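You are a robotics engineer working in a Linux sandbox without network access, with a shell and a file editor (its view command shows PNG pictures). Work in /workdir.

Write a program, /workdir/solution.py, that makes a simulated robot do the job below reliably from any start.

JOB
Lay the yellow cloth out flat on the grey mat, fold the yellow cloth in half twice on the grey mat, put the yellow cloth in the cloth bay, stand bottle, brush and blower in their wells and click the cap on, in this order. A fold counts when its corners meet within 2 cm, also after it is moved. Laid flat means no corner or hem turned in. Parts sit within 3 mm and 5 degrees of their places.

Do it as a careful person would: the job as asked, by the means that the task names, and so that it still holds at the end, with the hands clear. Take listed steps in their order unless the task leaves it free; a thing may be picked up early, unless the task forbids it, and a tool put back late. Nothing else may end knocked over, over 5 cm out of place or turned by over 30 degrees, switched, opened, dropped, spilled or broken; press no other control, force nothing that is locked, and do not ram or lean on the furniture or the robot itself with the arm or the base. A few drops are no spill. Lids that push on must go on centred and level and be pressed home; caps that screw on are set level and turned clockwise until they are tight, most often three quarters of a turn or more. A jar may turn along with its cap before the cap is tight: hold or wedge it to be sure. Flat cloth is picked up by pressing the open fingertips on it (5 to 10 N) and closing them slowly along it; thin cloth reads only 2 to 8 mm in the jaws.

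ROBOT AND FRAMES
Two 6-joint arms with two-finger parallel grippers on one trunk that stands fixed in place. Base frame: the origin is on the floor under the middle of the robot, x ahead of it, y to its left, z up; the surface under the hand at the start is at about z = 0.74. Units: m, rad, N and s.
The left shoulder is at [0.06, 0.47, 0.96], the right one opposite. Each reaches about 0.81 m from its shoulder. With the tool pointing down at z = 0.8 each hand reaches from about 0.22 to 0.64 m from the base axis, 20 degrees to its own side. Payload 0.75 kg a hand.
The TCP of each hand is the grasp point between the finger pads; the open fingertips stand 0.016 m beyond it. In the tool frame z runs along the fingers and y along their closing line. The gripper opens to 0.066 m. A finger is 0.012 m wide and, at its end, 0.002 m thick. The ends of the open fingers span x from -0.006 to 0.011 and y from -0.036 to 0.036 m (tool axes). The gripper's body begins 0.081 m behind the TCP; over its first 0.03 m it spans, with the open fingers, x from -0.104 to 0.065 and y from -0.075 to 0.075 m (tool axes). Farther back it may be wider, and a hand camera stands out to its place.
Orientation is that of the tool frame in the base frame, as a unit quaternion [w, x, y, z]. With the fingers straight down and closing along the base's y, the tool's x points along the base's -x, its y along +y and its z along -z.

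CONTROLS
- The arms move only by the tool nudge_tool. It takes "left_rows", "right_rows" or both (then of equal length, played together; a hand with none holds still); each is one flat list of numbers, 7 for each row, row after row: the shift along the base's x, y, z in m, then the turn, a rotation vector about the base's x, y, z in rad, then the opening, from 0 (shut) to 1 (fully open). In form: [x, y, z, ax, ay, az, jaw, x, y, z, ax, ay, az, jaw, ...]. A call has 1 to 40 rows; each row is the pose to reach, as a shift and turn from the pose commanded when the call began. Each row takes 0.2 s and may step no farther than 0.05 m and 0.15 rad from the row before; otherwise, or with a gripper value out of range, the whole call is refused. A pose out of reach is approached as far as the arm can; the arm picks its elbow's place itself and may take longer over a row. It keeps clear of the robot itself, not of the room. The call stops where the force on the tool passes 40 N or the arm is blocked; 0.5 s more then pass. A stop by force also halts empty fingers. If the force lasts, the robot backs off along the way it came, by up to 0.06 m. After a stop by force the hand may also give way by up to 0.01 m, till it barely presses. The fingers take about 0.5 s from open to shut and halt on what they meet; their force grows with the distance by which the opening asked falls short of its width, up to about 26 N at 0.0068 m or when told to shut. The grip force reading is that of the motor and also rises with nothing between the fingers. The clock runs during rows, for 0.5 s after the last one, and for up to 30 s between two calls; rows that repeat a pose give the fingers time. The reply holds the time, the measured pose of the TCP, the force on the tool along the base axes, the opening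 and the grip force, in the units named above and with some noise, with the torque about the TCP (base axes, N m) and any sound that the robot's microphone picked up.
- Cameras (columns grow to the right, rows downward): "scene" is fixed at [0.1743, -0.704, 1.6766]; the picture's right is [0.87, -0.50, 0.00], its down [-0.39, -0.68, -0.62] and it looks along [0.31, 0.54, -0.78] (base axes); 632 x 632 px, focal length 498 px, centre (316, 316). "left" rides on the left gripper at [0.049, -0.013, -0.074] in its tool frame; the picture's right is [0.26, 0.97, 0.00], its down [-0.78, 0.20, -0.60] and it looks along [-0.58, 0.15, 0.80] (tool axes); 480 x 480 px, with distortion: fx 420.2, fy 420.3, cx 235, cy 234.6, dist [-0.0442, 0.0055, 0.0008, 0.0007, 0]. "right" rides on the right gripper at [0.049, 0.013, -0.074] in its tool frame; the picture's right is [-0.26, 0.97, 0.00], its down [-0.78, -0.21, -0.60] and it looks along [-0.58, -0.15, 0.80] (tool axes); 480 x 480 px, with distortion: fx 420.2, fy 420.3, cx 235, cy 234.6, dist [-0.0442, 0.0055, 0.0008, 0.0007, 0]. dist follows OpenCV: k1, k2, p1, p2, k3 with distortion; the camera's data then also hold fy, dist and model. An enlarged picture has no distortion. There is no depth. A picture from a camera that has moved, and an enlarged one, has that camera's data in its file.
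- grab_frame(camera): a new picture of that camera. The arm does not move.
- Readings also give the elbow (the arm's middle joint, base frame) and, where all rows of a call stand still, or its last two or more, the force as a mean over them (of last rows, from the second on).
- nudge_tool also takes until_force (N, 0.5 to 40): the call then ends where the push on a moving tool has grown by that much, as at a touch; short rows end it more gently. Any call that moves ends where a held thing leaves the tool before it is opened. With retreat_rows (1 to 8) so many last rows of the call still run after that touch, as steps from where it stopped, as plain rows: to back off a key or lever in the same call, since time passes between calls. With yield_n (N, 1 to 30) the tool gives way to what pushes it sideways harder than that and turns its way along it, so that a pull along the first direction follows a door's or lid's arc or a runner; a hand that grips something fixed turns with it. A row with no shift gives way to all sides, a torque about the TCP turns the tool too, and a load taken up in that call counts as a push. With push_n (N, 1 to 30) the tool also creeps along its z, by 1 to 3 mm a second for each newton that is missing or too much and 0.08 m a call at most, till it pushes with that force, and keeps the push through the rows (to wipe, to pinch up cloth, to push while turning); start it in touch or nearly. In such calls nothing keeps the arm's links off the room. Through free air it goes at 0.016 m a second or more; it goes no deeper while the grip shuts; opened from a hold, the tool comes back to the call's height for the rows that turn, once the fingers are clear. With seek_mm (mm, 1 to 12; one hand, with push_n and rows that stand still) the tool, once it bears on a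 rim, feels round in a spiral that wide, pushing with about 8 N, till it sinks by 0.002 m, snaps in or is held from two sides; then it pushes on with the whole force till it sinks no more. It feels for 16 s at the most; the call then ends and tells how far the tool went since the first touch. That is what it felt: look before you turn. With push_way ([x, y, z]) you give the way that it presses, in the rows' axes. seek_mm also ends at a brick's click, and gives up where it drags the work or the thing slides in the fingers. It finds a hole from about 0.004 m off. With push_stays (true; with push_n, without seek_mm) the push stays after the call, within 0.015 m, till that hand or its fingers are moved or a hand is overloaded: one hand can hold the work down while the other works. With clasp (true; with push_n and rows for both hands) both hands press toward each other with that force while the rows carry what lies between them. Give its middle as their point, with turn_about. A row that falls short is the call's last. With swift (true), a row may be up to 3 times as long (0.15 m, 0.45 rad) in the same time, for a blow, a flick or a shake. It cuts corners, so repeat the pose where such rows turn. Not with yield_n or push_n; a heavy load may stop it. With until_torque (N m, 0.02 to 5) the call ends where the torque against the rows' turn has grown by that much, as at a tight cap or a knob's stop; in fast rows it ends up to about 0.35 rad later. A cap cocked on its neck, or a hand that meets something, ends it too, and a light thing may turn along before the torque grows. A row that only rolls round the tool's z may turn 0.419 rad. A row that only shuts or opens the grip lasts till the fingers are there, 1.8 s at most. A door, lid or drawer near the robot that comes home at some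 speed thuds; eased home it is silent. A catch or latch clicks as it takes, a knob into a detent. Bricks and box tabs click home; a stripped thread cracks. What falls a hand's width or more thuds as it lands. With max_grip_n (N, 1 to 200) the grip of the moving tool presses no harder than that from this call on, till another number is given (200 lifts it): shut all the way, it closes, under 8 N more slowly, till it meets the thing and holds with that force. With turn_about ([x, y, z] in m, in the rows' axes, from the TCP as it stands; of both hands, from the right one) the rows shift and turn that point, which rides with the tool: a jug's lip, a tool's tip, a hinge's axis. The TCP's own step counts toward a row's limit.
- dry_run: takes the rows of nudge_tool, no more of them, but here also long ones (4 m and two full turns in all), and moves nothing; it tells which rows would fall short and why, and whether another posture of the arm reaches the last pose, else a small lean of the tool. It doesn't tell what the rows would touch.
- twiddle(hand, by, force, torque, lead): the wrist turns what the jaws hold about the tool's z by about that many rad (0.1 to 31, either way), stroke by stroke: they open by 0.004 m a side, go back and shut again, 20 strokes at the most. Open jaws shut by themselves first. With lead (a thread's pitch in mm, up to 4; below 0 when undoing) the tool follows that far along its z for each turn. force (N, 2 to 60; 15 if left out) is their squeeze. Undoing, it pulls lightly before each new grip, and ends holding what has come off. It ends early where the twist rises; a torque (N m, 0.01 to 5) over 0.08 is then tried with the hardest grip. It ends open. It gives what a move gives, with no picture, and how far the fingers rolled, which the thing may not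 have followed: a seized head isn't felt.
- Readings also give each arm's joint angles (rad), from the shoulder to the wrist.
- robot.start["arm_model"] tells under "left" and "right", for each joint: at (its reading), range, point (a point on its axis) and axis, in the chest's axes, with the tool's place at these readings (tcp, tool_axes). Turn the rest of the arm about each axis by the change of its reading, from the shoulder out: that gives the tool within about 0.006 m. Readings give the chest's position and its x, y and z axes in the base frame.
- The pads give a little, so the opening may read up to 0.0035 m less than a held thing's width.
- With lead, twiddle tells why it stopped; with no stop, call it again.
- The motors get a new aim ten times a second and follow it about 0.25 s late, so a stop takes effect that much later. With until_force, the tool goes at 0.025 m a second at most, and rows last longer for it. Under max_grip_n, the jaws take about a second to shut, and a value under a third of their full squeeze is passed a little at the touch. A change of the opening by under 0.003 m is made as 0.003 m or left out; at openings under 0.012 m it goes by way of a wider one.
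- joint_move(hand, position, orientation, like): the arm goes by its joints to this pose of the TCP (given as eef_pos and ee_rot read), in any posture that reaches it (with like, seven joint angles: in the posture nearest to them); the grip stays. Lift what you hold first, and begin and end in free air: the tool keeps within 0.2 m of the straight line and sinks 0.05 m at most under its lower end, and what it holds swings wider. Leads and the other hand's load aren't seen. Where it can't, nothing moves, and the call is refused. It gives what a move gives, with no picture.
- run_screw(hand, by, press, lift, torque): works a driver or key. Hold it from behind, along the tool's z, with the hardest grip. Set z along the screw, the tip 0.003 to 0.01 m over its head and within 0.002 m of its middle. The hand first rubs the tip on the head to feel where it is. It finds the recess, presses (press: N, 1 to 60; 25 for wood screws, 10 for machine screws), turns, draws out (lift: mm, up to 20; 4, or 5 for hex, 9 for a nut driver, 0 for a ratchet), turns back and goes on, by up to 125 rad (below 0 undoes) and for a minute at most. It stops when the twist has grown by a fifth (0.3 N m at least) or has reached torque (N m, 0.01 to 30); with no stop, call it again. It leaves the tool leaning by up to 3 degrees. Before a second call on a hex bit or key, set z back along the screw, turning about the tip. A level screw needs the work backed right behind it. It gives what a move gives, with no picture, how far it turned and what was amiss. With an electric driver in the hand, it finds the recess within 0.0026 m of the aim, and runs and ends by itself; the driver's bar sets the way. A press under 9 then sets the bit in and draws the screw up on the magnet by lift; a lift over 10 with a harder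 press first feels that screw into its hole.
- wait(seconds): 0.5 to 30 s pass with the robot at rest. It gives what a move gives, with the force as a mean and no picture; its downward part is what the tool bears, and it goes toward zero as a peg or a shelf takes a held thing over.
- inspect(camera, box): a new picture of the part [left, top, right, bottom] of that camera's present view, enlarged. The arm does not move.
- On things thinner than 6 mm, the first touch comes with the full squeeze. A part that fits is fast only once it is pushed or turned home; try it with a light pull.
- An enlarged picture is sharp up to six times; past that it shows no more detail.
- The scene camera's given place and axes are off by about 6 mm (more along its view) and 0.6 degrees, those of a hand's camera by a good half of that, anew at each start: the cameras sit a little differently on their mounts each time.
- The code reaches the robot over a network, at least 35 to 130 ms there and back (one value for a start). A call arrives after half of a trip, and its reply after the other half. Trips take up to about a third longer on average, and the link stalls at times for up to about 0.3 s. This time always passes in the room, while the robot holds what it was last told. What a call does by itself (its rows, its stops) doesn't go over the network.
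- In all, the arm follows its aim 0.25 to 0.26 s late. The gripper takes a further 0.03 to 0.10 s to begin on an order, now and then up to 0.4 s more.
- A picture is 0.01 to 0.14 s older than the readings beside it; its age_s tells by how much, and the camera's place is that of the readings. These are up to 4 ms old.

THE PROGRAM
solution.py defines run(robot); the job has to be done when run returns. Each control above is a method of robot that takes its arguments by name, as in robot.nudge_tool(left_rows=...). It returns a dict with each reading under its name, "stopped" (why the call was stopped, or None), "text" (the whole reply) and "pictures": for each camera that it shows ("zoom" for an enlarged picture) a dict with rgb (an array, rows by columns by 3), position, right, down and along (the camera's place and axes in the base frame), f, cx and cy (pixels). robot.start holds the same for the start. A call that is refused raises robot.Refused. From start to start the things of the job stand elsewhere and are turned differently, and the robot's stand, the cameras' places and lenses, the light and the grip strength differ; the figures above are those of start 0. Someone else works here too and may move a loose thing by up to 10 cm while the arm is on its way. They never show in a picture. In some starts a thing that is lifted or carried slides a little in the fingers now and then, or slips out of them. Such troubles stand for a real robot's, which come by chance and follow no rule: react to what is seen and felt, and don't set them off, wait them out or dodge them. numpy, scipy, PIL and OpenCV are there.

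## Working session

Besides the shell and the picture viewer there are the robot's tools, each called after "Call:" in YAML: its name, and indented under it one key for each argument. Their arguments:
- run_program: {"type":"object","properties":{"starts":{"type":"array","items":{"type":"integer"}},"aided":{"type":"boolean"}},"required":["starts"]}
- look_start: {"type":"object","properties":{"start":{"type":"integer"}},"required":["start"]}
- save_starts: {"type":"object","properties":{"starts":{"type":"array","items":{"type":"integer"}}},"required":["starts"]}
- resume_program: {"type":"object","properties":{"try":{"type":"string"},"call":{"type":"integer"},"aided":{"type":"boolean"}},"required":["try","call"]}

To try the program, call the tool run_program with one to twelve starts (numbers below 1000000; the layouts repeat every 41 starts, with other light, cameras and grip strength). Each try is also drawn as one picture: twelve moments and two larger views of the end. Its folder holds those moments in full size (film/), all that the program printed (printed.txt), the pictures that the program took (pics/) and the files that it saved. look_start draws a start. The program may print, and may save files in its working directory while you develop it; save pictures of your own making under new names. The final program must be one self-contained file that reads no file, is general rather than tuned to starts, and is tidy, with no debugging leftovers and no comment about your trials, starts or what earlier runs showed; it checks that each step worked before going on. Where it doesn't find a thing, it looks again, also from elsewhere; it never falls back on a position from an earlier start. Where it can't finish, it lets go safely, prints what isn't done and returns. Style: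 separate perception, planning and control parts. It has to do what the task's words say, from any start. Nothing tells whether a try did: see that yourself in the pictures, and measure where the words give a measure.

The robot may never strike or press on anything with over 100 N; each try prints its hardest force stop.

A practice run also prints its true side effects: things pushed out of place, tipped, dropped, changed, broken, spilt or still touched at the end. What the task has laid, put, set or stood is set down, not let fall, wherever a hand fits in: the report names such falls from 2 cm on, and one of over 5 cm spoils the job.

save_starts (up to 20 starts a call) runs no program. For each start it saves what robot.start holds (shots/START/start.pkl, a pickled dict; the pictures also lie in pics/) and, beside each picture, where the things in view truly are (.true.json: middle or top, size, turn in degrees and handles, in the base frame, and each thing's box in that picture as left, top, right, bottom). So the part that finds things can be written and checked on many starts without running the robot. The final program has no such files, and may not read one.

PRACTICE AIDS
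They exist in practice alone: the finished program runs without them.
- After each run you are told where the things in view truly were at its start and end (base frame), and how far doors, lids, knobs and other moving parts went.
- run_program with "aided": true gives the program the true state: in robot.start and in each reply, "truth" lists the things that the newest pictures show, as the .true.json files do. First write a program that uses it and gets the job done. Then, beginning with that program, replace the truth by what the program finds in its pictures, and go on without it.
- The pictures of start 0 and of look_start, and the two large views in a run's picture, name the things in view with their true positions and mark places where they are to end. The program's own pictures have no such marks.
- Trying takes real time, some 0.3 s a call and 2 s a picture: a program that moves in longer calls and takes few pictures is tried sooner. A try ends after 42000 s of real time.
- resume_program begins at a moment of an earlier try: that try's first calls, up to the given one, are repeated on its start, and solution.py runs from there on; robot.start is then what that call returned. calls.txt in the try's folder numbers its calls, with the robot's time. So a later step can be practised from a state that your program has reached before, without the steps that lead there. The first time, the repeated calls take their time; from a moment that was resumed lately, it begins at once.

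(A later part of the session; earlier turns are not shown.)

Call:
run_program:
  starts: [2,3,7,10,11,13,16,19,24,32,36,37]
  aided: true

```text
start 2: the program ran to its end; ended at 471 s after 249 calls; force stops 3, the hardest at 40 N; side effects: none; picture: runs/029_start2/film.png
truly, at the start (base frame, m): yellow cloth middle [0.498, 0.123, 0.76], its own corners [[0.409, 0.2, 0.75], [0.433, 0.126, 0.741], [0.521, 0.012, 0.742], [0.519, 0.205, 0.752]], 24% lying open; cloth bay top [0.473, -0.47, 0.752], turned -90.0 degrees; screen cleaner bottle middle [0.323, -0.343, 0.799], turned 158.0 degrees; red vent brush middle [0.329, -0.498, 0.79], turned -90.0 degrees; black dust blower middle [0.329, -0.565, 0.798], turned -90.0 degrees; blue spray cap middle [0.329, -0.44, 0.762], turned -90.0 degrees; cleaning board middle [0.467, -0.47, 0.744], turned -90.0 degrees; blue cleaning case middle [0.502, -0.47, 0.762], turned -90.0 degrees; white lead plug middle [0.596, -0.643, 0.752], turned 0.0 degrees
truly, at the end (base frame, m): yellow cloth middle [0.479, -0.065, 0.749], its own corners [[0.408, 0.13, 0.742], [0.396, -0.084, 0.75], [0.561, -0.233, 0.741], [0.581, 0.014, 0.741]], 46% lying open; grey mat top [0.485, -0.12, 0.74], turned -90.0 degrees; cloth bay top [0.473, -0.47, 0.752], turned -90.0 degrees; screen cleaner bottle middle [0.323, -0.343, 0.799], turned 158.0 degrees; red vent brush middle [0.329, -0.498, 0.79], turned -90.0 degrees; black dust blower middle [0.329, -0.565, 0.798], turned -90.0 degrees; blue spray cap middle [0.329, -0.44, 0.762], turned -90.0 degrees
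None 09:43:10
[17] cfg 3.0 {'rotate': 0, 'flips': (0, 3.141592653589793), 'jaw': (1.0, 1.0), 'push': 8, 'rows': 4, 'wider': 0, 'keep': 1.0, 'travel': 0.16, 'trail': 0.45, 'inset': (0.02, 0.012), 'lead': 0.003}
spreading: the left hand cannot hold the cloth there
spreading: the left hand cannot hold the cloth there
spreading: the left hand cannot hold the cloth there
spreading: the corner is no longer there
spreading: the left hand cannot hold the cloth there
spreading: the left hand cannot hold the cloth there
spreading: the left hand cannot hold the cloth there
spreading: the hands were stopped: stopped in row 8 (left hand): the force on the tool passed its limit at 40 N (the readings are from after the stop); the commanded pose is now the measured one
[471] timeup 0.46 [[-79, 173, 2], [-90, -41, 10], [75, -190, 1], [94, 58, 1]]
real 6334

start 3: the program ran to its end; ended at 527 s after 305 calls; force stops 0; side effects: screen cloth is still touched; picture: runs/029_start3/film.png
truly, at the start (base frame, m): yellow cloth middle [0.528, 0.272, 0.758], its own corners [[0.437, 0.341, 0.745], [0.431, 0.246, 0.741], [0.608, 0.191, 0.742], [0.555, 0.381, 0.741]], 24% lying open; cloth bay top [0.473, -0.42, 0.752], turned -90.0 degrees; screen cleaner bottle middle [0.318, -0.313, 0.799], turned 10.0 degrees; red vent brush middle [0.304, -0.456, 0.79], turned 25.0 degrees; black dust blower middle [0.329, -0.515, 0.798], turned -90.0 degrees; blue spray cap middle [0.329, -0.39, 0.762], turned -90.0 degrees; cleaning board middle [0.467, -0.42, 0.744], turned -90.0 degrees; blue cleaning case middle [0.502, -0.42, 0.762], turned -90.0 degrees
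truly, at the end (base frame, m): yellow cloth middle [0.462, -0.081, 0.745], its own corners [[0.605, -0.027, 0.744], [0.561, -0.004, 0.741], [0.325, 0.004, 0.741], [0.334, -0.031, 0.744]], 47% lying open; grey mat top [0.485, -0.07, 0.74], turned -90.0 degrees; cloth bay top [0.473, -0.42, 0.752], turned -90.0 degrees; screen cleaner bottle middle [0.318, -0.313, 0.799], turned 10.0 degrees; red vent brush middle [0.304, -0.456, 0.79], turned 25.0 degrees; black dust blower middle [0.329, -0.515, 0.798], turned -90.0 degrees; blue spray cap middle [0.329, -0.39, 0.762], turned -90.0 degrees; cleaning board middle [0.467, -0.42, 0.744], turned -90.0 degrees; blue cleaning case middle [0.502, -0.42, 0.762], turned -90.0 degrees; leaflet middle [0.752, -0.041, 0.873], turned -93.0 degrees
None 09:43:52
[17] cfg 1.5 {'rotate': 1, 'flips': (0, 3.141592653589793), 'jaw': (1.0, 1.0), 'push': 8, 'rows': 4, 'wider': 0, 'keep': 0.5, 'travel': 0.16, 'trail': 0.45, 'inset': (0.02, 0.012), 'lead': 0.003}
[460] timeup 0.92 [[127, -173, 2], [-159, -120, 16], [-136, 164, 10], [168, 129, 3]]
[503] f1 [37, 42] 296
[527] ERR [('job.py', 18), ('jobs.py', 14), ('n_cloth.py', 355), ('n_cloth.py', 343), ('n_cloth.py', 110), ('n_cloth.py', 95), ('l_plan_cloth.py', 108), ('l_plan_cloth.py', 84)] Failed('the right hand cannot hold the cloth there')
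real 5452

start 7: the program ran to its end; ended at 522 s after 308 calls; force stops 0; side effects: none; picture: runs/029_start7/film.png
truly, at the start (base frame, m): yellow cloth middle [0.58, 0.338, 0.759], its own corners [[0.463, 0.362, 0.747], [0.513, 0.298, 0.741], [0.648, 0.248, 0.742], [0.602, 0.436, 0.741]], 28% lying open; cloth bay top [0.473, -0.37, 0.752], turned -90.0 degrees; screen cleaner bottle middle [0.307, -0.289, 0.799], turned -148.0 degrees; red vent brush middle [0.304, -0.39, 0.79], turned 98.0 degrees; black dust blower middle [0.328, -0.486, 0.798], turned -170.0 degrees; blue spray cap middle [0.329, -0.34, 0.762], turned -90.0 degrees; cleaning board middle [0.467, -0.37, 0.744], turned -90.0 degrees; blue cleaning case middle [0.502, -0.37, 0.762], turned -90.0 degrees; white lead plug middle [0.596, -0.543, 0.752], turned 0.0 degrees; grey lead plug middle [0.583, -0.603, 0.752], turned -2.0 degrees; white lead middle [0.69, -0.543, 0.751]
truly, at the end (base frame, m): yellow cloth middle [0.463, -0.365, 0.757], its own corners [[0.551, -0.314, 0.758], [0.53, -0.308, 0.753], [0.549, -0.288, 0.756], [0.549, -0.287, 0.764]], 28% lying open; grey mat top [0.485, -0.02, 0.74], turned -90.0 degrees; cloth bay top [0.473, -0.37, 0.752], turned -90.0 degrees; screen cleaner bottle middle [0.307, -0.289, 0.799], turned -148.0 degrees; red vent brush middle [0.304, -0.39, 0.79], turned 98.0 degrees; black dust blower middle [0.328, -0.486, 0.798], turned -170.0 degrees; blue spray cap middle [0.329, -0.34, 0.762], turned -90.0 degrees; cleaning board middle [0.467, -0.37, 0.744], turned -90.0 degrees; blue cleaning case middle [0.502, -0.37, 0.762], turned -90.0 degrees; white lead plug middle [0.596, -0.543, 0.752], turned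 0.0 degrees; grey lead plug middle [0.583, -0.603, 0.752], turned -2.0 degrees; blue lead plug middle [0.553, -0.658, 0.752], turned -4.0 degrees; white lead middle [0.69, -0.543, 0.751]; grey lead middle [0.69, -0.603, 0.751]; lead board middle [0.69, -0.598, 0.744], turned -90.0 degrees; blue lead middle [0.69, -0.658, 0.75]
None 09:43:56
[16] cfg 5.0 {'rotate': 0, 'flips': (0, 3.141592653589793), 'jaw': (1.0, 1.0), 'push': 8, 'rows': 12, 'wider': 0, 'keep': 1.0, 'travel': 0.16, 'trail': 0.45, 'inset': (0.02, 0.012), 'lead': 0.003}
[408] timeup 0.92 [[161, -143, 1], [135, 165, 10], [-151, 142, 1], [-145, -164, 3]]
[446] f1 [26, 36] 274
[496] f2 34 [[9, -14, 7], [-17, -11, 1], [2, 13, 4], [7, 12, 10]] 292
[522] st 30 [[6, -15, 18], [-15, -9, 13], [4, 11, 16], [4, 12, 24]] [72, 71, 758]
real 5710

start 10: the program ran to its end; ended at 492 s after 290 calls; force stops 0; side effects: none; picture: runs/029_start10/film.png
truly, at the start (base frame, m): yellow cloth middle [0.464, 0.261, 0.76], its own corners [[0.377, 0.327, 0.753], [0.397, 0.269, 0.741], [0.473, 0.144, 0.741], [0.481, 0.348, 0.755]], 22% lying open; grey mat top [0.435, -0.07, 0.74], turned -90.0 degrees; cloth bay top [0.423, -0.42, 0.752], turned -90.0 degrees; screen cleaner bottle middle [0.279, -0.325, 0.799], turned -90.0 degrees; red vent brush middle [0.279, -0.448, 0.79], turned -90.0 degrees; black dust blower middle [0.283, -0.547, 0.798], turned -178.0 degrees; blue spray cap middle [0.274, -0.375, 0.762], turned 98.0 degrees; cleaning board middle [0.417, -0.42, 0.744], turned -90.0 degrees; blue cleaning case middle [0.452, -0.42, 0.762], turned -90.0 degrees
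truly, at the end (base frame, m): yellow cloth middle [0.402, -0.084, 0.743], its own corners [[0.243, -0.231, 0.751], [0.498, -0.213, 0.741], [0.566, 0.069, 0.741], [0.261, 0.054, 0.751]], 86% lying open; grey mat top [0.435, -0.07, 0.74], turned -90.0 degrees; cloth bay top [0.423, -0.42, 0.752], turned -90.0 degrees; screen cleaner bottle middle [0.279, -0.325, 0.799], turned -90.0 degrees; red vent brush middle [0.279, -0.448, 0.79], turned -90.0 degrees; black dust blower middle [0.283, -0.547, 0.798], turned -178.0 degrees; blue spray cap middle [0.274, -0.375, 0.762], turned 98.0 degrees
None 09:43:13
[17] cfg 3.0 {'rotate': 1, 'flips': (0, 3.141592653589793), 'jaw': (1.0, 1.0), 'push': 8, 'rows': 12, 'wider': 0, 'keep': 0.5, 'travel': 0.16, 'trail': 0.45, 'inset': (0.02, 0.012), 'lead': 0.003}
[491] timeup 0.86 [[-149, -151, 11], [106, -133, 1], [174, 149, 1], [-131, 134, 11]]
real 5826

start 11: the program ran to its end; ended at 339 s after 197 calls; force stops 0; side effects: screen cloth is still touched; picture: runs/029_start11/film.png
truly, at the start (base frame, m): yellow cloth middle [0.58, 0.243, 0.76], its own corners [[0.476, 0.276, 0.752], [0.536, 0.187, 0.742], [0.666, 0.153, 0.741], [0.55, 0.329, 0.741]], 22% lying open; grey mat top [0.485, -0.12, 0.74], turned -90.0 degrees; cloth bay top [0.473, -0.47, 0.752], turned -90.0 degrees; screen cleaner bottle middle [0.311, -0.372, 0.799], turned 149.0 degrees; red vent brush middle [0.329, -0.498, 0.79], turned -90.0 degrees; black dust blower middle [0.329, -0.565, 0.798], turned -90.0 degrees; cleaning board middle [0.467, -0.47, 0.744], turned -90.0 degrees; blue cleaning case middle [0.502, -0.47, 0.762], turned -90.0 degrees; leaflet middle [0.743, -0.071, 0.873], turned -79.0 degrees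; white lead plug middle [0.596, -0.643, 0.752], turned 0.0 degrees
truly, at the end (base frame, m): yellow cloth middle [0.462, -0.102, 0.744], its own corners [[0.614, -0.077, 0.747], [0.336, -0.021, 0.744], [0.325, -0.006, 0.741], [0.618, -0.056, 0.748]], 47% lying open; grey mat top [0.485, -0.12, 0.74], turned -90.0 degrees; cloth bay top [0.473, -0.47, 0.752], turned -90.0 degrees; screen cleaner bottle middle [0.311, -0.372, 0.799], turned 149.0 degrees; red vent brush middle [0.329, -0.498, 0.79], turned -90.0 degrees; black dust blower middle [0.329, -0.565, 0.798], turned -90.0 degrees; leaflet middle [0.743, -0.071, 0.873], turned -79.0 degrees; cleaning board middle [0.467, -0.47, 0.744], turned -90.0 degrees; blue cleaning case middle [0.502, -0.47, 0.762], turned -90.0 degrees
None 09:43:58
[17] cfg 1.5 {'rotate': 0, 'flips': (0, 3.141592653589793), 'jaw': (1.0, 1.0), 'push': 12, 'rows': 4, 'wider': 0, 'keep': 1.0, 'travel': 0.16, 'trail': 0.45, 'inset': (0.02, 0.012), 'lead': 0.003}
[279] FLAT 0.96 [[161, -154, 4], [148, 158, 2], [-160, 154, 1], [-149, -158, 5]]
[316] f1 [16, 29] 188
[339] ERR [('job.py', 18), ('jobs.py', 14), ('n_cloth.py', 357), ('n_cloth.py', 337)] Failed('a pinch came up empty')
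real 3963

start 13: the program ran to its end; ended at 402 s after 229 calls; force stops 0; side effects: none; picture: runs/029_start13/film.png
truly, at the start (base frame, m): yellow cloth middle [0.495, 0.179, 0.758], its own corners [[0.402, 0.247, 0.741], [0.406, 0.154, 0.741], [0.58, 0.13, 0.741], [0.496, 0.273, 0.744]], 23% lying open; grey mat top [0.485, -0.12, 0.74], turned -90.0 degrees; cloth bay top [0.473, -0.47, 0.752], turned -90.0 degrees; screen cleaner bottle middle [0.332, -0.35, 0.799], turned 47.0 degrees; red vent brush middle [0.3, -0.515, 0.79], turned 78.0 degrees; black dust blower middle [0.331, -0.586, 0.798], turned -2.0 degrees; blue spray cap middle [0.31, -0.463, 0.762], turned 76.0 degrees; blue cleaning case middle [0.502, -0.47, 0.762], turned -90.0 degrees; cleaning board middle [0.467, -0.47, 0.744], turned -90.0 degrees; white lead plug middle [0.596, -0.643, 0.752], turned 0.0 degrees; white lead middle [0.69, -0.643, 0.751]; grey lead plug middle [0.583, -0.703, 0.752], turned -2.0 degrees; leaflet middle [0.845, -0.188, 0.873], turned -99.0 degrees
truly, at the end (base frame, m): yellow cloth middle [0.466, -0.435, 0.762], its own corners [[0.436, -0.336, 0.804], [0.375, -0.391, 0.762], [0.383, -0.39, 0.753], [0.447, -0.347, 0.755]], 29% lying open; grey mat top [0.485, -0.12, 0.74], turned -90.0 degrees; cloth bay top [0.473, -0.47, 0.752], turned -90.0 degrees; screen cleaner bottle middle [0.332, -0.35, 0.799], turned 47.0 degrees; red vent brush middle [0.3, -0.515, 0.79], turned 78.0 degrees; black dust blower middle [0.331, -0.586, 0.798], turned -2.0 degrees; blue spray cap middle [0.31, -0.463, 0.762], turned 76.0 degrees; cleaning board middle [0.467, -0.47, 0.744], turned -90.0 degrees; blue cleaning case middle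 [0.502, -0.47, 0.762], turned -90.0 degrees; white lead plug middle [0.596, -0.643, 0.752], turned 0.0 degrees; grey lead plug middle [0.583, -0.703, 0.752], turned -2.0 degrees; blue lead plug middle [0.553, -0.758, 0.752], turned -4.0 degrees; white lead middle [0.69, -0.643, 0.751]; grey lead middle [0.69, -0.703, 0.751]; lead board middle [0.69, -0.698, 0.744], turned -90.0 degrees; blue lead middle [0.69, -0.758, 0.75]
None 09:43:57
[16] cfg 5.0 {'rotate': 1, 'flips': (0, 3.141592653589793), 'jaw': (1.0, 1.0), 'push': 12, 'rows': 4, 'wider': 0, 'keep': 0.5, 'travel': 0.16, 'trail': 0.45, 'inset': (0.02, 0.012), 'lead': 0.003}
[280] FLAT 0.95 [[-152, -165, 5], [157, -144, 7], [150, 170, 2], [-155, 139, 1]]
[324] f1 [26, 27] 194
[372] f2 109 [[19, 6, 1], [-34, 40, 14], [-33, -17, 1], [49, -30, 1]] 212
[401] st 92 [[26, 30, 64], [-35, -25, 22], [-27, -24, 13], [37, 19, 15]] [-63, 104, 768]
real 4642

start 16: the program ran to its end; ended at 600 s after 352 calls; force stops 0; side effects: none; picture: runs/029_start16/film.png
truly, at the start (base frame, m): yellow cloth middle [0.41, 0.174, 0.76], its own corners [[0.318, 0.222, 0.747], [0.342, 0.174, 0.741], [0.465, 0.068, 0.743], [0.413, 0.272, 0.741]], 21% lying open; grey mat top [0.435, -0.17, 0.74], turned -90.0 degrees; cloth bay top [0.423, -0.52, 0.752], turned -90.0 degrees; screen cleaner bottle middle [0.279, -0.425, 0.799], turned -90.0 degrees; red vent brush middle [0.383, -0.38, 0.782], turned -71.0 degrees; black dust blower middle [0.276, -0.584, 0.798], turned 170.0 degrees; blue spray cap middle [0.279, -0.49, 0.762], turned -90.0 degrees; cleaning board middle [0.417, -0.52, 0.744], turned -90.0 degrees; blue cleaning case middle [0.452, -0.52, 0.762], turned -90.0 degrees; leaflet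 middle [0.74, -0.3, 0.873], turned -99.0 degrees
truly, at the end (base frame, m): yellow cloth middle [0.424, -0.466, 0.763], its own corners [[0.396, -0.326, 0.741], [0.403, -0.328, 0.752], [0.517, -0.457, 0.755], [0.499, -0.468, 0.76]], 34% lying open; grey mat top [0.435, -0.17, 0.74], turned -90.0 degrees; cloth bay top [0.423, -0.52, 0.752], turned -90.0 degrees; screen cleaner bottle middle [0.279, -0.425, 0.799], turned -90.0 degrees; red vent brush middle [0.349, -0.363, 0.75], turned 83.0 degrees; black dust blower middle [0.276, -0.584, 0.798], turned 170.0 degrees; blue spray cap middle [0.279, -0.49, 0.762], turned -90.0 degrees; cleaning board middle [0.417, -0.52, 0.744], turned -90.0 degrees; blue cleaning case middle [0.452, -0.52, 0.762], turned -90.0 degrees; white lead plug middle [0.546, -0.693, 0.752], turned 0.0 degrees
None 09:44:00
[16] cfg 3.0 {'rotate': 0, 'flips': (0, 3.141592653589793), 'jaw': (1.0, 1.0), 'push': 12, 'rows': 12, 'wider': 0, 'keep': 1.0, 'travel': 0.16, 'trail': 0.45, 'inset': (0.02, 0.012), 'lead': 0.003}
[484] timeup 0.91 [[144, 168, 1], [-160, 134, 10], [-141, -169, 3], [157, -132, 1]]
[531] f1 [17, 25] 318
[572] f2 22 [[-9, 5, 1], [1, -1, 8], [11, 0, 8], [-4, -4, 12]] 336
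[600] st 179 [[-58, 69, 1], [-51, 67, 12], [63, -62, 15], [45, -73, 20]] [31, 125, 752]
real 5978

start 19: the program ran to its end; ended at 490 s after 258 calls; force stops 1, the hardest at 40 N; side effects: none; picture: runs/029_start19/film.png
truly, at the start (base frame, m): yellow cloth middle [0.486, 0.188, 0.76], its own corners [[0.399, 0.252, 0.741], [0.415, 0.132, 0.741], [0.575, 0.096, 0.741], [0.484, 0.294, 0.741]], 22% lying open; cloth bay top [0.473, -0.47, 0.752], turned -90.0 degrees; screen cleaner bottle middle [0.302, -0.347, 0.799], turned -42.0 degrees; red vent brush middle [0.325, -0.518, 0.79], turned -19.0 degrees; black dust blower middle [0.329, -0.565, 0.798], turned -90.0 degrees; blue spray cap middle [0.307, -0.446, 0.762], turned 107.0 degrees; blue cleaning case middle [0.502, -0.47, 0.762], turned -90.0 degrees; cleaning board middle [0.467, -0.47, 0.744], turned -90.0 degrees; white lead plug middle [0.596, -0.643, 0.752], turned 0.0 degrees; white lead middle [0.69, -0.643, 0.751]; grey lead plug middle [0.583, -0.703, 0.752], turned -2.0 degrees
truly, at the end (base frame, m): yellow cloth middle [0.493, 0.015, 0.744], its own corners [[0.458, 0.228, 0.744], [0.599, 0.02, 0.741], [0.443, -0.21, 0.745], [0.587, 0.058, 0.755]], 56% lying open; grey mat top [0.485, -0.12, 0.74], turned -90.0 degrees; cloth bay top [0.473, -0.47, 0.752], turned -90.0 degrees; screen cleaner bottle middle [0.302, -0.347, 0.799], turned -42.0 degrees; red vent brush middle [0.325, -0.518, 0.79], turned -19.0 degrees; black dust blower middle [0.329, -0.565, 0.798], turned -90.0 degrees; blue spray cap middle [0.307, -0.446, 0.762], turned 107.0 degrees
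None 09:43:12
[18] cfg 1.5 {'rotate': 1, 'flips': (0, 3.141592653589793), 'jaw': (1.0, 1.0), 'push': 12, 'rows': 12, 'wider': 0, 'keep': 0.5, 'travel': 0.16, 'trail': 0.45, 'inset': (0.02, 0.012), 'lead': 0.003}
spreading: the cloth slipped out
spreading: the cloth slipped out
[490] timeup 0.56 [[-64, 204, 4], [77, -4, 1], [-79, -234, 5], [65, 34, 15]]
real 6225

start 24: the program ran to its end; ended at 541 s after 321 calls; force stops 0; side effects: none; picture: runs/029_start24/film.png
truly, at the start (base frame, m): yellow cloth middle [0.468, 0.249, 0.759], its own corners [[0.349, 0.257, 0.747], [0.408, 0.193, 0.746], [0.59, 0.211, 0.745], [0.441, 0.353, 0.741]], 22% lying open; grey mat top [0.485, -0.07, 0.74], turned -90.0 degrees; cloth bay top [0.473, -0.42, 0.752], turned -90.0 degrees; screen cleaner bottle middle [0.3, -0.445, 0.799], turned 164.0 degrees; red vent brush middle [0.346, -0.46, 0.79], turned 88.0 degrees; black dust blower middle [0.326, -0.544, 0.798], turned 5.0 degrees; blue spray cap middle [0.339, -0.339, 0.762], turned 138.0 degrees; cleaning board middle [0.467, -0.42, 0.744], turned -90.0 degrees; blue cleaning case middle [0.502, -0.42, 0.762], turned -90.0 degrees
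truly, at the end (base frame, m): yellow cloth middle [0.464, -0.416, 0.757], its own corners [[0.542, -0.329, 0.758], [0.533, -0.37, 0.766], [0.527, -0.341, 0.753], [0.547, -0.35, 0.762]], 27% lying open; grey mat top [0.485, -0.07, 0.74], turned -90.0 degrees; cloth bay top [0.473, -0.42, 0.752], turned -90.0 degrees; screen cleaner bottle middle [0.3, -0.445, 0.799], turned 164.0 degrees; red vent brush middle [0.346, -0.46, 0.79], turned 88.0 degrees; black dust blower middle [0.326, -0.544, 0.798], turned 5.0 degrees; blue spray cap middle [0.339, -0.339, 0.762], turned 138.0 degrees; cleaning board middle [0.467, -0.42, 0.744], turned -90.0 degrees; blue cleaning case middle [0.502, -0.42, 0.762], turned -90.0 degrees; white lead plug middle [0.596, -0.593, 0.752], turned 0.0 degrees; grey lead plug middle [0.583, -0.653, 0.752], turned -2.0 degrees
None 09:43:08
[17] cfg 5.0 {'rotate': 0, 'flips': (0, 3.141592653589793), 'jaw': (1.0, 1.0), 'push': 8, 'rows': 4, 'wider': 0, 'keep': 1.0, 'travel': 0.16, 'trail': 0.45, 'inset': (0.02, 0.012), 'lead': 0.003}
spreading: the cloth slipped out
[435] timeup 0.92 [[-127, -177, 2], [167, -119, 8], [132, 170, 7], [-172, 126, 6]]
[475] f1 [21, 29] 289
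[516] f2 40 [[1, 24, 5], [-3, -14, 18], [-7, -6, 1], [10, -4, 10]] 307
[541] st 43 [[5, 19, 18], [-4, -23, 26], [-10, 6, 13], [10, -2, 22]] [64, 72, 760]
real 6162

start 32: the program ran to its end; ended at 506 s after 295 calls; force stops 0; side effects: none; picture: runs/029_start32/film.png
truly, at the start (base frame, m): yellow cloth middle [0.403, 0.205, 0.76], its own corners [[0.311, 0.257, 0.746], [0.338, 0.198, 0.741], [0.455, 0.089, 0.741], [0.422, 0.315, 0.741]], 22% lying open; grey mat top [0.435, -0.07, 0.74], turned -90.0 degrees; cloth bay top [0.423, -0.42, 0.752], turned -90.0 degrees; screen cleaner bottle middle [0.279, -0.325, 0.799], turned -90.0 degrees; red vent brush middle [0.279, -0.448, 0.79], turned -90.0 degrees; black dust blower middle [0.279, -0.515, 0.798], turned -90.0 degrees; blue spray cap middle [0.248, -0.373, 0.762], turned 36.0 degrees; cleaning board middle [0.417, -0.42, 0.744], turned -90.0 degrees; blue cleaning case middle [0.452, -0.42, 0.762], turned -90.0 degrees
truly, at the end (base frame, m): yellow cloth middle [0.416, -0.417, 0.757], its own corners [[0.327, -0.344, 0.753], [0.33, -0.347, 0.755], [0.339, -0.356, 0.77], [0.354, -0.343, 0.753]], 27% lying open; grey mat top [0.435, -0.07, 0.74], turned -90.0 degrees; cloth bay top [0.423, -0.42, 0.752], turned -90.0 degrees; screen cleaner bottle middle [0.279, -0.325, 0.799], turned -90.0 degrees; red vent brush middle [0.279, -0.448, 0.79], turned -90.0 degrees; black dust blower middle [0.279, -0.515, 0.798], turned -90.0 degrees; blue spray cap middle [0.248, -0.373, 0.762], turned 36.0 degrees; cleaning board middle [0.417, -0.42, 0.744], turned -90.0 degrees; blue cleaning case middle [0.452, -0.42, 0.762], turned -90.0 degrees; white lead plug middle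 [0.546, -0.593, 0.752], turned 0.0 degrees; grey lead plug middle [0.534, -0.653, 0.752], turned -2.0 degrees
None 09:43:09
[17] cfg 3.0 {'rotate': 1, 'flips': (0, 3.141592653589793), 'jaw': (1.0, 1.0), 'push': 8, 'rows': 4, 'wider': 0, 'keep': 0.5, 'travel': 0.16, 'trail': 0.45, 'inset': (0.02, 0.012), 'lead': 0.003}
[402] timeup 0.95 [[-169, 145, 7], [-133, -162, 17], [160, -144, 6], [143, 161, 12]]
[440] f1 [23, 30] 265
[481] f2 29 [[-14, -1, 3], [-12, -4, 5], [12, 11, 11], [13, -5, 1]] 281
[506] st 27 [[-10, 4, 13], [-7, 1, 15], [1, -9, 30], [17, 4, 13]] [-85, 73, 758]
real 5752

start 36: the program ran to its end; ended at 527 s after 312 calls; force stops 0; side effects: screen cloth is still touched; picture: runs/029_start36/film.png
truly, at the start (base frame, m): yellow cloth middle [0.548, 0.181, 0.759], its own corners [[0.457, 0.236, 0.746], [0.485, 0.177, 0.741], [0.606, 0.067, 0.741], [0.577, 0.286, 0.741]], 22% lying open; cloth bay top [0.473, -0.47, 0.752], turned -90.0 degrees; screen cleaner bottle middle [0.323, -0.357, 0.799], turned -59.0 degrees; red vent brush middle [0.329, -0.498, 0.79], turned -90.0 degrees; black dust blower middle [0.31, -0.593, 0.798], turned 0.0 degrees; blue spray cap middle [0.329, -0.44, 0.762], turned -90.0 degrees; cleaning board middle [0.467, -0.47, 0.744], turned -90.0 degrees; blue cleaning case middle [0.502, -0.47, 0.762], turned -90.0 degrees
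truly, at the end (base frame, m): yellow cloth middle [0.571, -0.077, 0.842], its own corners [[0.569, -0.012, 0.766], [0.589, -0.03, 0.796], [0.563, -0.013, 0.766], [0.566, 0.006, 0.776]], 9% lying open; grey mat top [0.485, -0.12, 0.74], turned -90.0 degrees; cloth bay top [0.473, -0.47, 0.752], turned -90.0 degrees; screen cleaner bottle middle [0.323, -0.357, 0.799], turned -59.0 degrees; red vent brush middle [0.329, -0.498, 0.79], turned -90.0 degrees; black dust blower middle [0.31, -0.593, 0.798], turned 0.0 degrees; blue spray cap middle [0.329, -0.44, 0.762], turned -90.0 degrees; leaflet middle [0.82, -0.136, 0.873], turned -111.0 degrees; blue cleaning case middle [0.502, -0.47, 0.762], turned -90.0 degrees; cleaning board middle [0.467, -0.47, 0.744], turned -90.0 degrees
None 09:43:53
[16] cfg 1.5 {'rotate': 0, 'flips': (0, 3.141592653589793), 'jaw': (1.0, 1.0), 'push': 8, 'rows': 12, 'wider': 0, 'keep': 1.0, 'travel': 0.16, 'trail': 0.45, 'inset': (0.02, 0.012), 'lead': 0.003}
spreading: the left hand cannot hold the cloth there
[454] timeup 0.92 [[-136, -173, 4], [139, -122, 1], [153, 161, 1], [-156, 133, 14]]
[497] f1 [17, 24] 300
[527] ERR [('job.py', 18), ('jobs.py', 14), ('n_cloth.py', 357), ('n_cloth.py', 343), ('n_cloth.py', 112), ('n_cloth.py', 97), ('m_control.py', 120)] Failed('a pose is out of reach')
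real 5580

start 37: the program ran to its end; ended at 513 s after 285 calls; force stops 0; side effects: none; picture: runs/029_start37/film.png
truly, at the start (base frame, m): yellow cloth middle [0.469, 0.141, 0.76], its own corners [[0.359, 0.144, 0.749], [0.418, 0.065, 0.741], [0.581, 0.117, 0.743], [0.426, 0.241, 0.741]], 21% lying open; grey mat top [0.435, -0.17, 0.74], turned -90.0 degrees; cloth bay top [0.423, -0.52, 0.752], turned -90.0 degrees; screen cleaner bottle middle [0.262, -0.443, 0.799], turned -135.0 degrees; red vent brush middle [0.279, -0.548, 0.79], turned -90.0 degrees; black dust blower middle [0.271, -0.62, 0.798], turned 158.0 degrees; blue spray cap middle [0.279, -0.49, 0.762], turned -90.0 degrees; cleaning board middle [0.417, -0.52, 0.744], turned -90.0 degrees; blue cleaning case middle [0.452, -0.52, 0.762], turned -90.0 degrees; white lead plug middle [0.546, -0.693, 0.752], turned 0.0 degrees
truly, at the end (base frame, m): yellow cloth middle [0.421, -0.518, 0.758], its own corners [[0.325, -0.443, 0.753], [0.356, -0.452, 0.76], [0.375, -0.446, 0.766], [0.359, -0.458, 0.759]], 28% lying open; grey mat top [0.435, -0.17, 0.74], turned -90.0 degrees; cloth bay top [0.423, -0.52, 0.752], turned -90.0 degrees; screen cleaner bottle middle [0.262, -0.443, 0.799], turned -135.0 degrees; red vent brush middle [0.279, -0.548, 0.79], turned -90.0 degrees; black dust blower middle [0.271, -0.62, 0.798], turned 158.0 degrees; blue spray cap middle [0.279, -0.49, 0.762], turned -90.0 degrees; cleaning board middle [0.417, -0.52, 0.744], turned -90.0 degrees; blue cleaning case middle [0.452, -0.52, 0.762], turned -90.0 degrees; white lead plug middle [0.546, -0.693, 0.752], turned 0.0 degrees; grey lead plug middle [0.533, -0.753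, 0.752], turned -2.0 degrees; blue lead plug middle [0.503, -0.808, 0.752], turned -4.0 degrees; white lead middle [0.64, -0.693, 0.751]; grey lead middle [0.64, -0.753, 0.751]; lead board middle [0.64, -0.748, 0.744], turned -90.0 degrees; blue lead middle [0.64, -0.808, 0.75]
None 09:43:09
[17] cfg 5.0 {'rotate': 1, 'flips': (0, 3.141592653589793), 'jaw': (1.0, 1.0), 'push': 8, 'rows': 12, 'wider': 0, 'keep': 0.5, 'travel': 0.16, 'trail': 0.45, 'inset': (0.02, 0.012), 'lead': 0.003}
spreading: the left hand cannot hold the cloth there
spreading: the left hand cannot hold the cloth there
[402] timeup 0.92 [[-150, 159, 11], [-137, -140, 9], [145, -159, 1], [142, 140, 8]]
[444] f1 [24, 37] 252
[487] f2 55 [[-29, 4, 3], [4, -2, 11], [25, 16, 9], [0, -18, 7]] 270
[513] st 52 [[-29, 7, 13], [2, -2, 20], [21, 4, 26], [5, -8, 19]] [-69, 70, 760]
real 6043
```

```bash
cd /workdir; cat > dev/summ.py <<'E'
import sys,re,glob
for f in sorted(glob.glob(f'/workdir/runs/{sys.argv[1]}_start*/log.txt'),key=lambda f:int(f.split('start')[1].split('/')[0])):
    out=[]; 
    for l in open(f):
        m=re.match(r'\[(\d+) (\d+)\] (\w+)(.*)',l)
        if not m: continue
        n,t,k,rest=m.groups()
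        if k=='outline': out.append('(%s)'%re.search(r'\]\], ([\d.]+)\)',rest).group(1))
        elif k=='pinched': out.append('p'+''.join('%s%s:%s'%x for x in re.findall(r"'(\w)': \((\d), (\d+)",rest)))
        elif k=='variant':
            v=eval(rest); out.append('L[%s]'%''.join([c for c,ok in (('f',v.get('flip')),('l',v.get('l')),('r',v.get('r'))) if ok]))
        elif k=='smooth' and 'raised' not in rest: out.append('SM')
        elif k=='shifted': out.append('SH')
        elif k=='stretched': out.append('str'+rest.split()[0])
        elif 'raised' in rest and k in('spread_once','smooth','shift'): out.append('X:'+re.split("['\"]",rest)[1][:14])
        elif k in('FLAT','timeup'): out.append(k); break
    print(f.split('start')[1].split('/')[0],' '.join(out))
E
python dev/summ.py 029; cat dev/sheet.py
```

```text
2 (0.24) pl0:35 (0.3) pr0:37 (0.35) pr0:38l3:23 str253 X:the left hand  (0.4) pl3:13r1:12 str277 X:the left hand  (0.44) pr1:6 (0.41) pr0:31l3:17 str243 X:the left hand  (0.44) pr1:8 (0.43) X:the corner is  (0.46) pl3:12 (0.36) pr3:45 (0.42) pr0:65l3:23 str195 X:the left hand  (0.4) pl3:8r1:22 str359 L[] (0.7) pl2:20r1:4 X:the left hand  (0.7) pl2:26r1:22 X:the left hand  (0.69) pl0:18r1:12 X:the hands were (0.46) timeup
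3 (0.24) pl0:32 (0.3) pr0:35 (0.31) pr0:36l3:22 str261 L[] (0.59) pl3:6r0:29 str272 L[l] (0.8) SH (0.91) SM (0.91) SH (0.92) SM (0.88) pl2:4r1:4 L[flr] (0.95) SM (0.92) timeup
7 (0.28) pl0:36 (0.48) pr0:27 (0.48) pr0:27l2:20 str369 L[] (0.51) pl2:19r3:4 str276 L[] (0.65) pl2:18r3:9 str278 L[r] (0.71) SH (0.86) SM (0.89) SH (0.92) SM (0.92) timeup
10 (0.22) pl0:32 (0.4) L[] (0.4) pl2:10r0:38 str333 L[f] (0.27) pl2:15r1:10 str274 L[fr] (0.61) pl3:7r0:2 str283 L[flr] (0.85) SM (0.83) pl3:15r0:13 L[r] (0.77) SH (0.86) SM (0.86) timeup
11 (0.22) pl0:38 (0.44) L[] (0.44) pl2:17r0:31 str354 L[] (0.52) pl2:25r3:4 str270 L[lr] (0.86) SH (0.96) SM (0.94) SH (0.96) FLAT
13 (0.23) pl0:18 (0.32) L[] (0.32) pl3:3r0:18 str286 L[l] (0.77) SH (0.92) SM (0.88) SM (0.91) SH (0.95) FLAT
16 (0.21) pl2:16 (0.32) L[] (0.32) pl0:14r2:24 str361 L[] (0.59) pl0:20r3:7 str277 L[fr] (0.84) SH (0.9) SM (0.93) SH (0.95) SM (0.92) pl1:2r2:18 L[fl] (0.89) SM (0.91) timeup
19 (0.22) pl0:27 (0.26) pr0:21 (0.27) pr0:22l3:16 str283 X:the cloth slip (0.27) pl3:89r2:75 pl3:90r2:65 str317 L[flr] (0.49) pr2:23 (0.35) pr2:23l0:30 str356 L[] (0.47) pl0:95r2:15 str354 L[] (0.53) pl3:19r2:22 X:the cloth slip (0.47) pl0:17r2:17 str353 L[] (0.55) pl0:49r2:8 str353 L[] (0.55) pl0:48r2:13 str351 L[] (0.56) pl0:49r2:15 str354 L[] (0.56) timeup
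24 (0.22) pl0:41 (0.44) L[] (0.44) pl3:5r0:24 str269 L[l] (0.74) pl2:5r1:5 X:the cloth slip (0.69) pl3:21r0:10 L[] (0.74) SH (0.9) SM (0.85) SH (0.89) SM (0.91) pl3:8r0:6 L[lr] (0.95) SM (0.92) timeup
32 (0.22) pl2:27 (0.29) L[] (0.29) pl0:20r2:22 str367 L[] (0.5) pl3:28r2:17 str270 L[fl] (0.74) SH (0.73) SM (0.64) pl0:3r1:8 L[fl] (0.92) SH (0.98) SM (0.95) timeup
36 (0.22) pl0:28 (0.29) pr0:30 (0.3) pr0:29l3:16 str274 X:the left hand  (0.41) pl2:4r1:46 str305 L[fr] (0.74) SH (0.81) SM (0.84) SH (0.88) SM (0.81) pl3:4r0:1 L[flr] (0.84) SM (0.92) timeup
37 (0.21) pr1:25 (0.28) pr1:24l0:23 str256 X:the left hand  (0.4) pl3:2r1:19 str362 L[] (0.56) pl0:33r1:16 str280 L[l] (0.67) pl3:13r2:10 X:the left hand  (0.65) pl3:3r2:13 L[fl] (0.74) SH (0.74) SM (0.67) pl0:13r1:10 L[flr] (0.92) timeup
"""python sheet.py RUN out [filter]: top views at each outline event, and hang pictures"""
import sys; sys.path.insert(0,'/workdir/dev')
from devrun import *
def topimg(views,cal,c,half=.24,cell=.0012):
    n=int(2*half/cell); g=ground_grid(c[:2]-half,(n,n),cell,TABLE+.002)[::-1,::-1]
    img=np.zeros((n,n,3),np.uint8); done=np.zeros((n,n),bool)
    for v in sorted(views,key=lambda v:norm(v.pose.p[:2]-c[:2])):
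        px=v.project(g); ok=v.shows(g,2)&(sample(robot_mask(v,cal.arm).astype(np.float32),px)<.01)&~done
        img[ok]=sample(v.rgb,px,0)[ok]; done|=ok
    to=lambda p:(int((c[1]+half-p[1])/cell),int((c[0]+half-p[0])/cell))
    return img,to
def tiles(run,hang=True):
    D=load_dev(run); cal=D['cal']; out=[]; ev={e['n']:e for e in D['events'] if e['kind']=='outline'}; L=D['L']
    for i,e in enumerate(L):
        if e['v'].camera=='scene':
            if hang: out.append((e['v'].rgb,f"{e['n']} scene"))
        elif e['n'] in ev:
            E=ev[e['n']]; vs=[e['v']]; j=i-1
            while j>=0 and L[j]['v'].camera!='scene' and np.allclose(L[j]['truth']['yellow cloth']['own_corners'],e['truth']['yellow cloth']['own_corners'],atol=.002) and len(vs)<5: vs.append(L[j]['v']); j-=1
            img,to=topimg(vs,cal,E['centre'])
            for k,c in enumerate(E['C']): cv2.circle(img,to(c),5,(255,0,0),1); cv2.putText(img,str(k),tuple(np.add(to(c),6)),0,.45,(255,0,0),1)
            for t in E['tips']:
                T=Tip(*t)
                if T.score>.2: cv2.line(img,to(T.point),to(T.point+.03*T.score*T.out),(0,255,0),1)
            out.append((img,f"{e['n']} {E['stage']} {E['open']}"))
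    return out
if __name__=='__main__':
    T=sum([tiles(r,'nohang' not in sys.argv) for r in sys.argv[1].split(',')],[])
    montage([t[0] for t in T],sys.argv[2],int(sys.argv[3]) if len(sys.argv)>3 else 4,400,[t[1] for t in T])
```

```bash
cd /workdir; python dev/sheet.py 029_start11,029_start13 /tmp/a.png 5 nohang; python dev/sheet.py 029_start3,029_start32 /tmp/b.png 5 nohang; cut -c1-260 runs/029_start11/log.txt | sed -n '/shifted/,$p' | head -60
```

```text
[92 163] shifted ([[599, -261, 743], [594, 53, 742], [291, 59, 741], [303, -238, 744]], 0.96)
[98 172] outline area 0.97 ([[599, -261, 743], [594, 53, 742], [291, 59, 741], [303, -238, 744]], 0.96) [((1.0), 0, 3), ((0.88), 1, 1), ((1.0), 2, 2)]
[98 172]    sheet [305, 312, 309, 309] ragged 11 blunt [15, 2, 7, 3] true sides [314, 303, 297, 297]
[99 172] smooth {48: (False, 3), 32: (False, 13), 0: (True, 26), 16: (False, 3)} support 0.80 [[286, -254], [601, -259], [606, 56], [291, 61]]
[112 192] stroke l [333, 18] [283, 70] lean 0.0 c2 [-1, 2, 1] -> [11, 8, 1] others [12, 25, 17] 0.91
[119 204] stroke l [563, 14] [609, 58] lean 0.6 c1 [-11, 31, 2] -> [14, 18, 2] others [22, 21, 15] 0.92
[131 223] stroke r [316, -228] [277, -262] lean 0.0 c3 [-24, -9, 7] -> [6, -16, 6] others [37, 21, 25] 0.91
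[138 237] stroke r [329, -212] [277, -262] lean 0.0 c3 [5, -15, 6] -> [9, -26, 5] others [15, 9, 1] 0.9
[145 249] stroke r [559, -216] [609, -268] lean 0.1 c0 [-15, -41, 3] -> [3, -2, 6] others [2, 3, 39] 0.92
[152 257] outline area 0.95 ([[597, -255, 746], [592, 48, 742], [280, 53, 741], [292, -259, 745]], 0.94) [((0.77), 3, 2), ((1.0), 0, 2), ((0.83), 1, 2), ((1.0), 2, 3)]
[152 257]    sheet [300, 301, 306, 311] ragged 6 blunt [1, 2, 1, 2] true sides [303, 312, 312, 305]
[161 270] stroke l [565, 22] [580, 20] lean 0.6 c1 [19, 29, 2] -> [25, 36, 2] others [15, 11, 10] 0.96
[161 270] stroke r [571, -232] [592, -238] lean 0.1 c0 [22, -15, 6] -> [37, -13, 4] others [9, 11, 10] 0.96
[161 270] shifted ([[612, -257, 744], [599, 54, 742], [291, 50, 741], [302, -262, 745]], 0.96)
[167 279] outline area 0.97 ([[612, -257, 744], [599, 54, 742], [291, 50, 741], [302, -262, 745]], 0.96) [((0.71), 3, 2), ((1.0), 0, 1), ((0.99), 1, 1), ((1.0), 2, 2)]
[167 279]    sheet [309, 307, 307, 308] ragged 4 blunt [3, 2, 2, 2] true sides [311, 308, 312, 310]
[168 279] FLAT 0.96 [[161, -154, 4], [148, 158, 2], [-160, 154, 1], [-149, -158, 5]]
[169 285] pinch {'l': ([455, 39, 740], (-1.54), (0.1), 0.55), 'r': ([463, -246, 740], (-1.54), (0.0), 0.55)} ([[612, -257, 744], [599, 54, 742], [291, 50, 741], [302, -262, 745]], 0.96)
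[175 293] pinched {'l': (1, 129, [456, 37, 743], 0.0024), 'r': (0, 134, [466, -244, 742], 0.0024)} ([[599, -260, 744], [584, 57, 742], [318, 58, 741], [315, -257, 745]], 0.89)
[177 299] carried {'l': (1, 131, [308, 40, 919], 0.0024), 'r': (0, 124, [595, 41, 921], 0.0024)} ([[620, 51, 800], [305, 48, 788], [291, 34, 774], [604, 50, 769]], 0.14)
[178 300] hang {'l': (1, 131, [309, 40, 919], 0.0024), 'r': (0, 124, [595, 42, 920], 0.0024)} ([[620, 52, 799], [304, 48, 788], [290, 34, 774], [603, 50, 768]], 0.14)
[180 304] carried {'l': (1, 109, [308, -136, 757], 0.0024), 'r': (0, 103, [596, -135, 750], 0.0024)} ([[611, -33, 746], [300, -29, 744], [285, -24, 741], [597, -9, 748]], 0.44)
[182 307] released ([[613, -36, 746], [300, -29, 744], [285, -23, 741], [599, -11, 748]], 0.53)
[188 316] outline area 0.53 ([[613, -36, 746], [300, -29, 744], [285, -23, 741], [599, -11, 748]], 0.53) [((1.0), 1, 148), ((0.56), 0, 139), ((0.69), 3, 9), ((1.0), 2, 3)]
[188 316]    sheet [316, 173, 325, 151] ragged 6 blunt [0, 5, 4, 2] true sides [313, 16, 314, 29]
[188 316] f1 [16, 29] 188
[190 324] pinch {'l': ([451, -34, 740], (-1.54), (0.5), 1.0), 'r': ([455, -164, 740], (-1.54), (0.1), 1.0)} ([[613, -36, 746], [300, -29, 744], [285, -23, 741], [599, -11, 748]], 0.53)
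[196 338] pinched {'l': (1, 121, [457, -41, 745], 0.0), 'r': (0, 174, [461, -157, 743], 0.0068)} ([[615, -75, 747], [337, -26, 744], [325, -11, 741], [619, -53, 748]], 0.45)
[197 339] ERR [('job.py', 18), ('jobs.py', 14), ('n_cloth.py', 357), ('n_cloth.py', 337)] Failed('a pinch came up empty')
```

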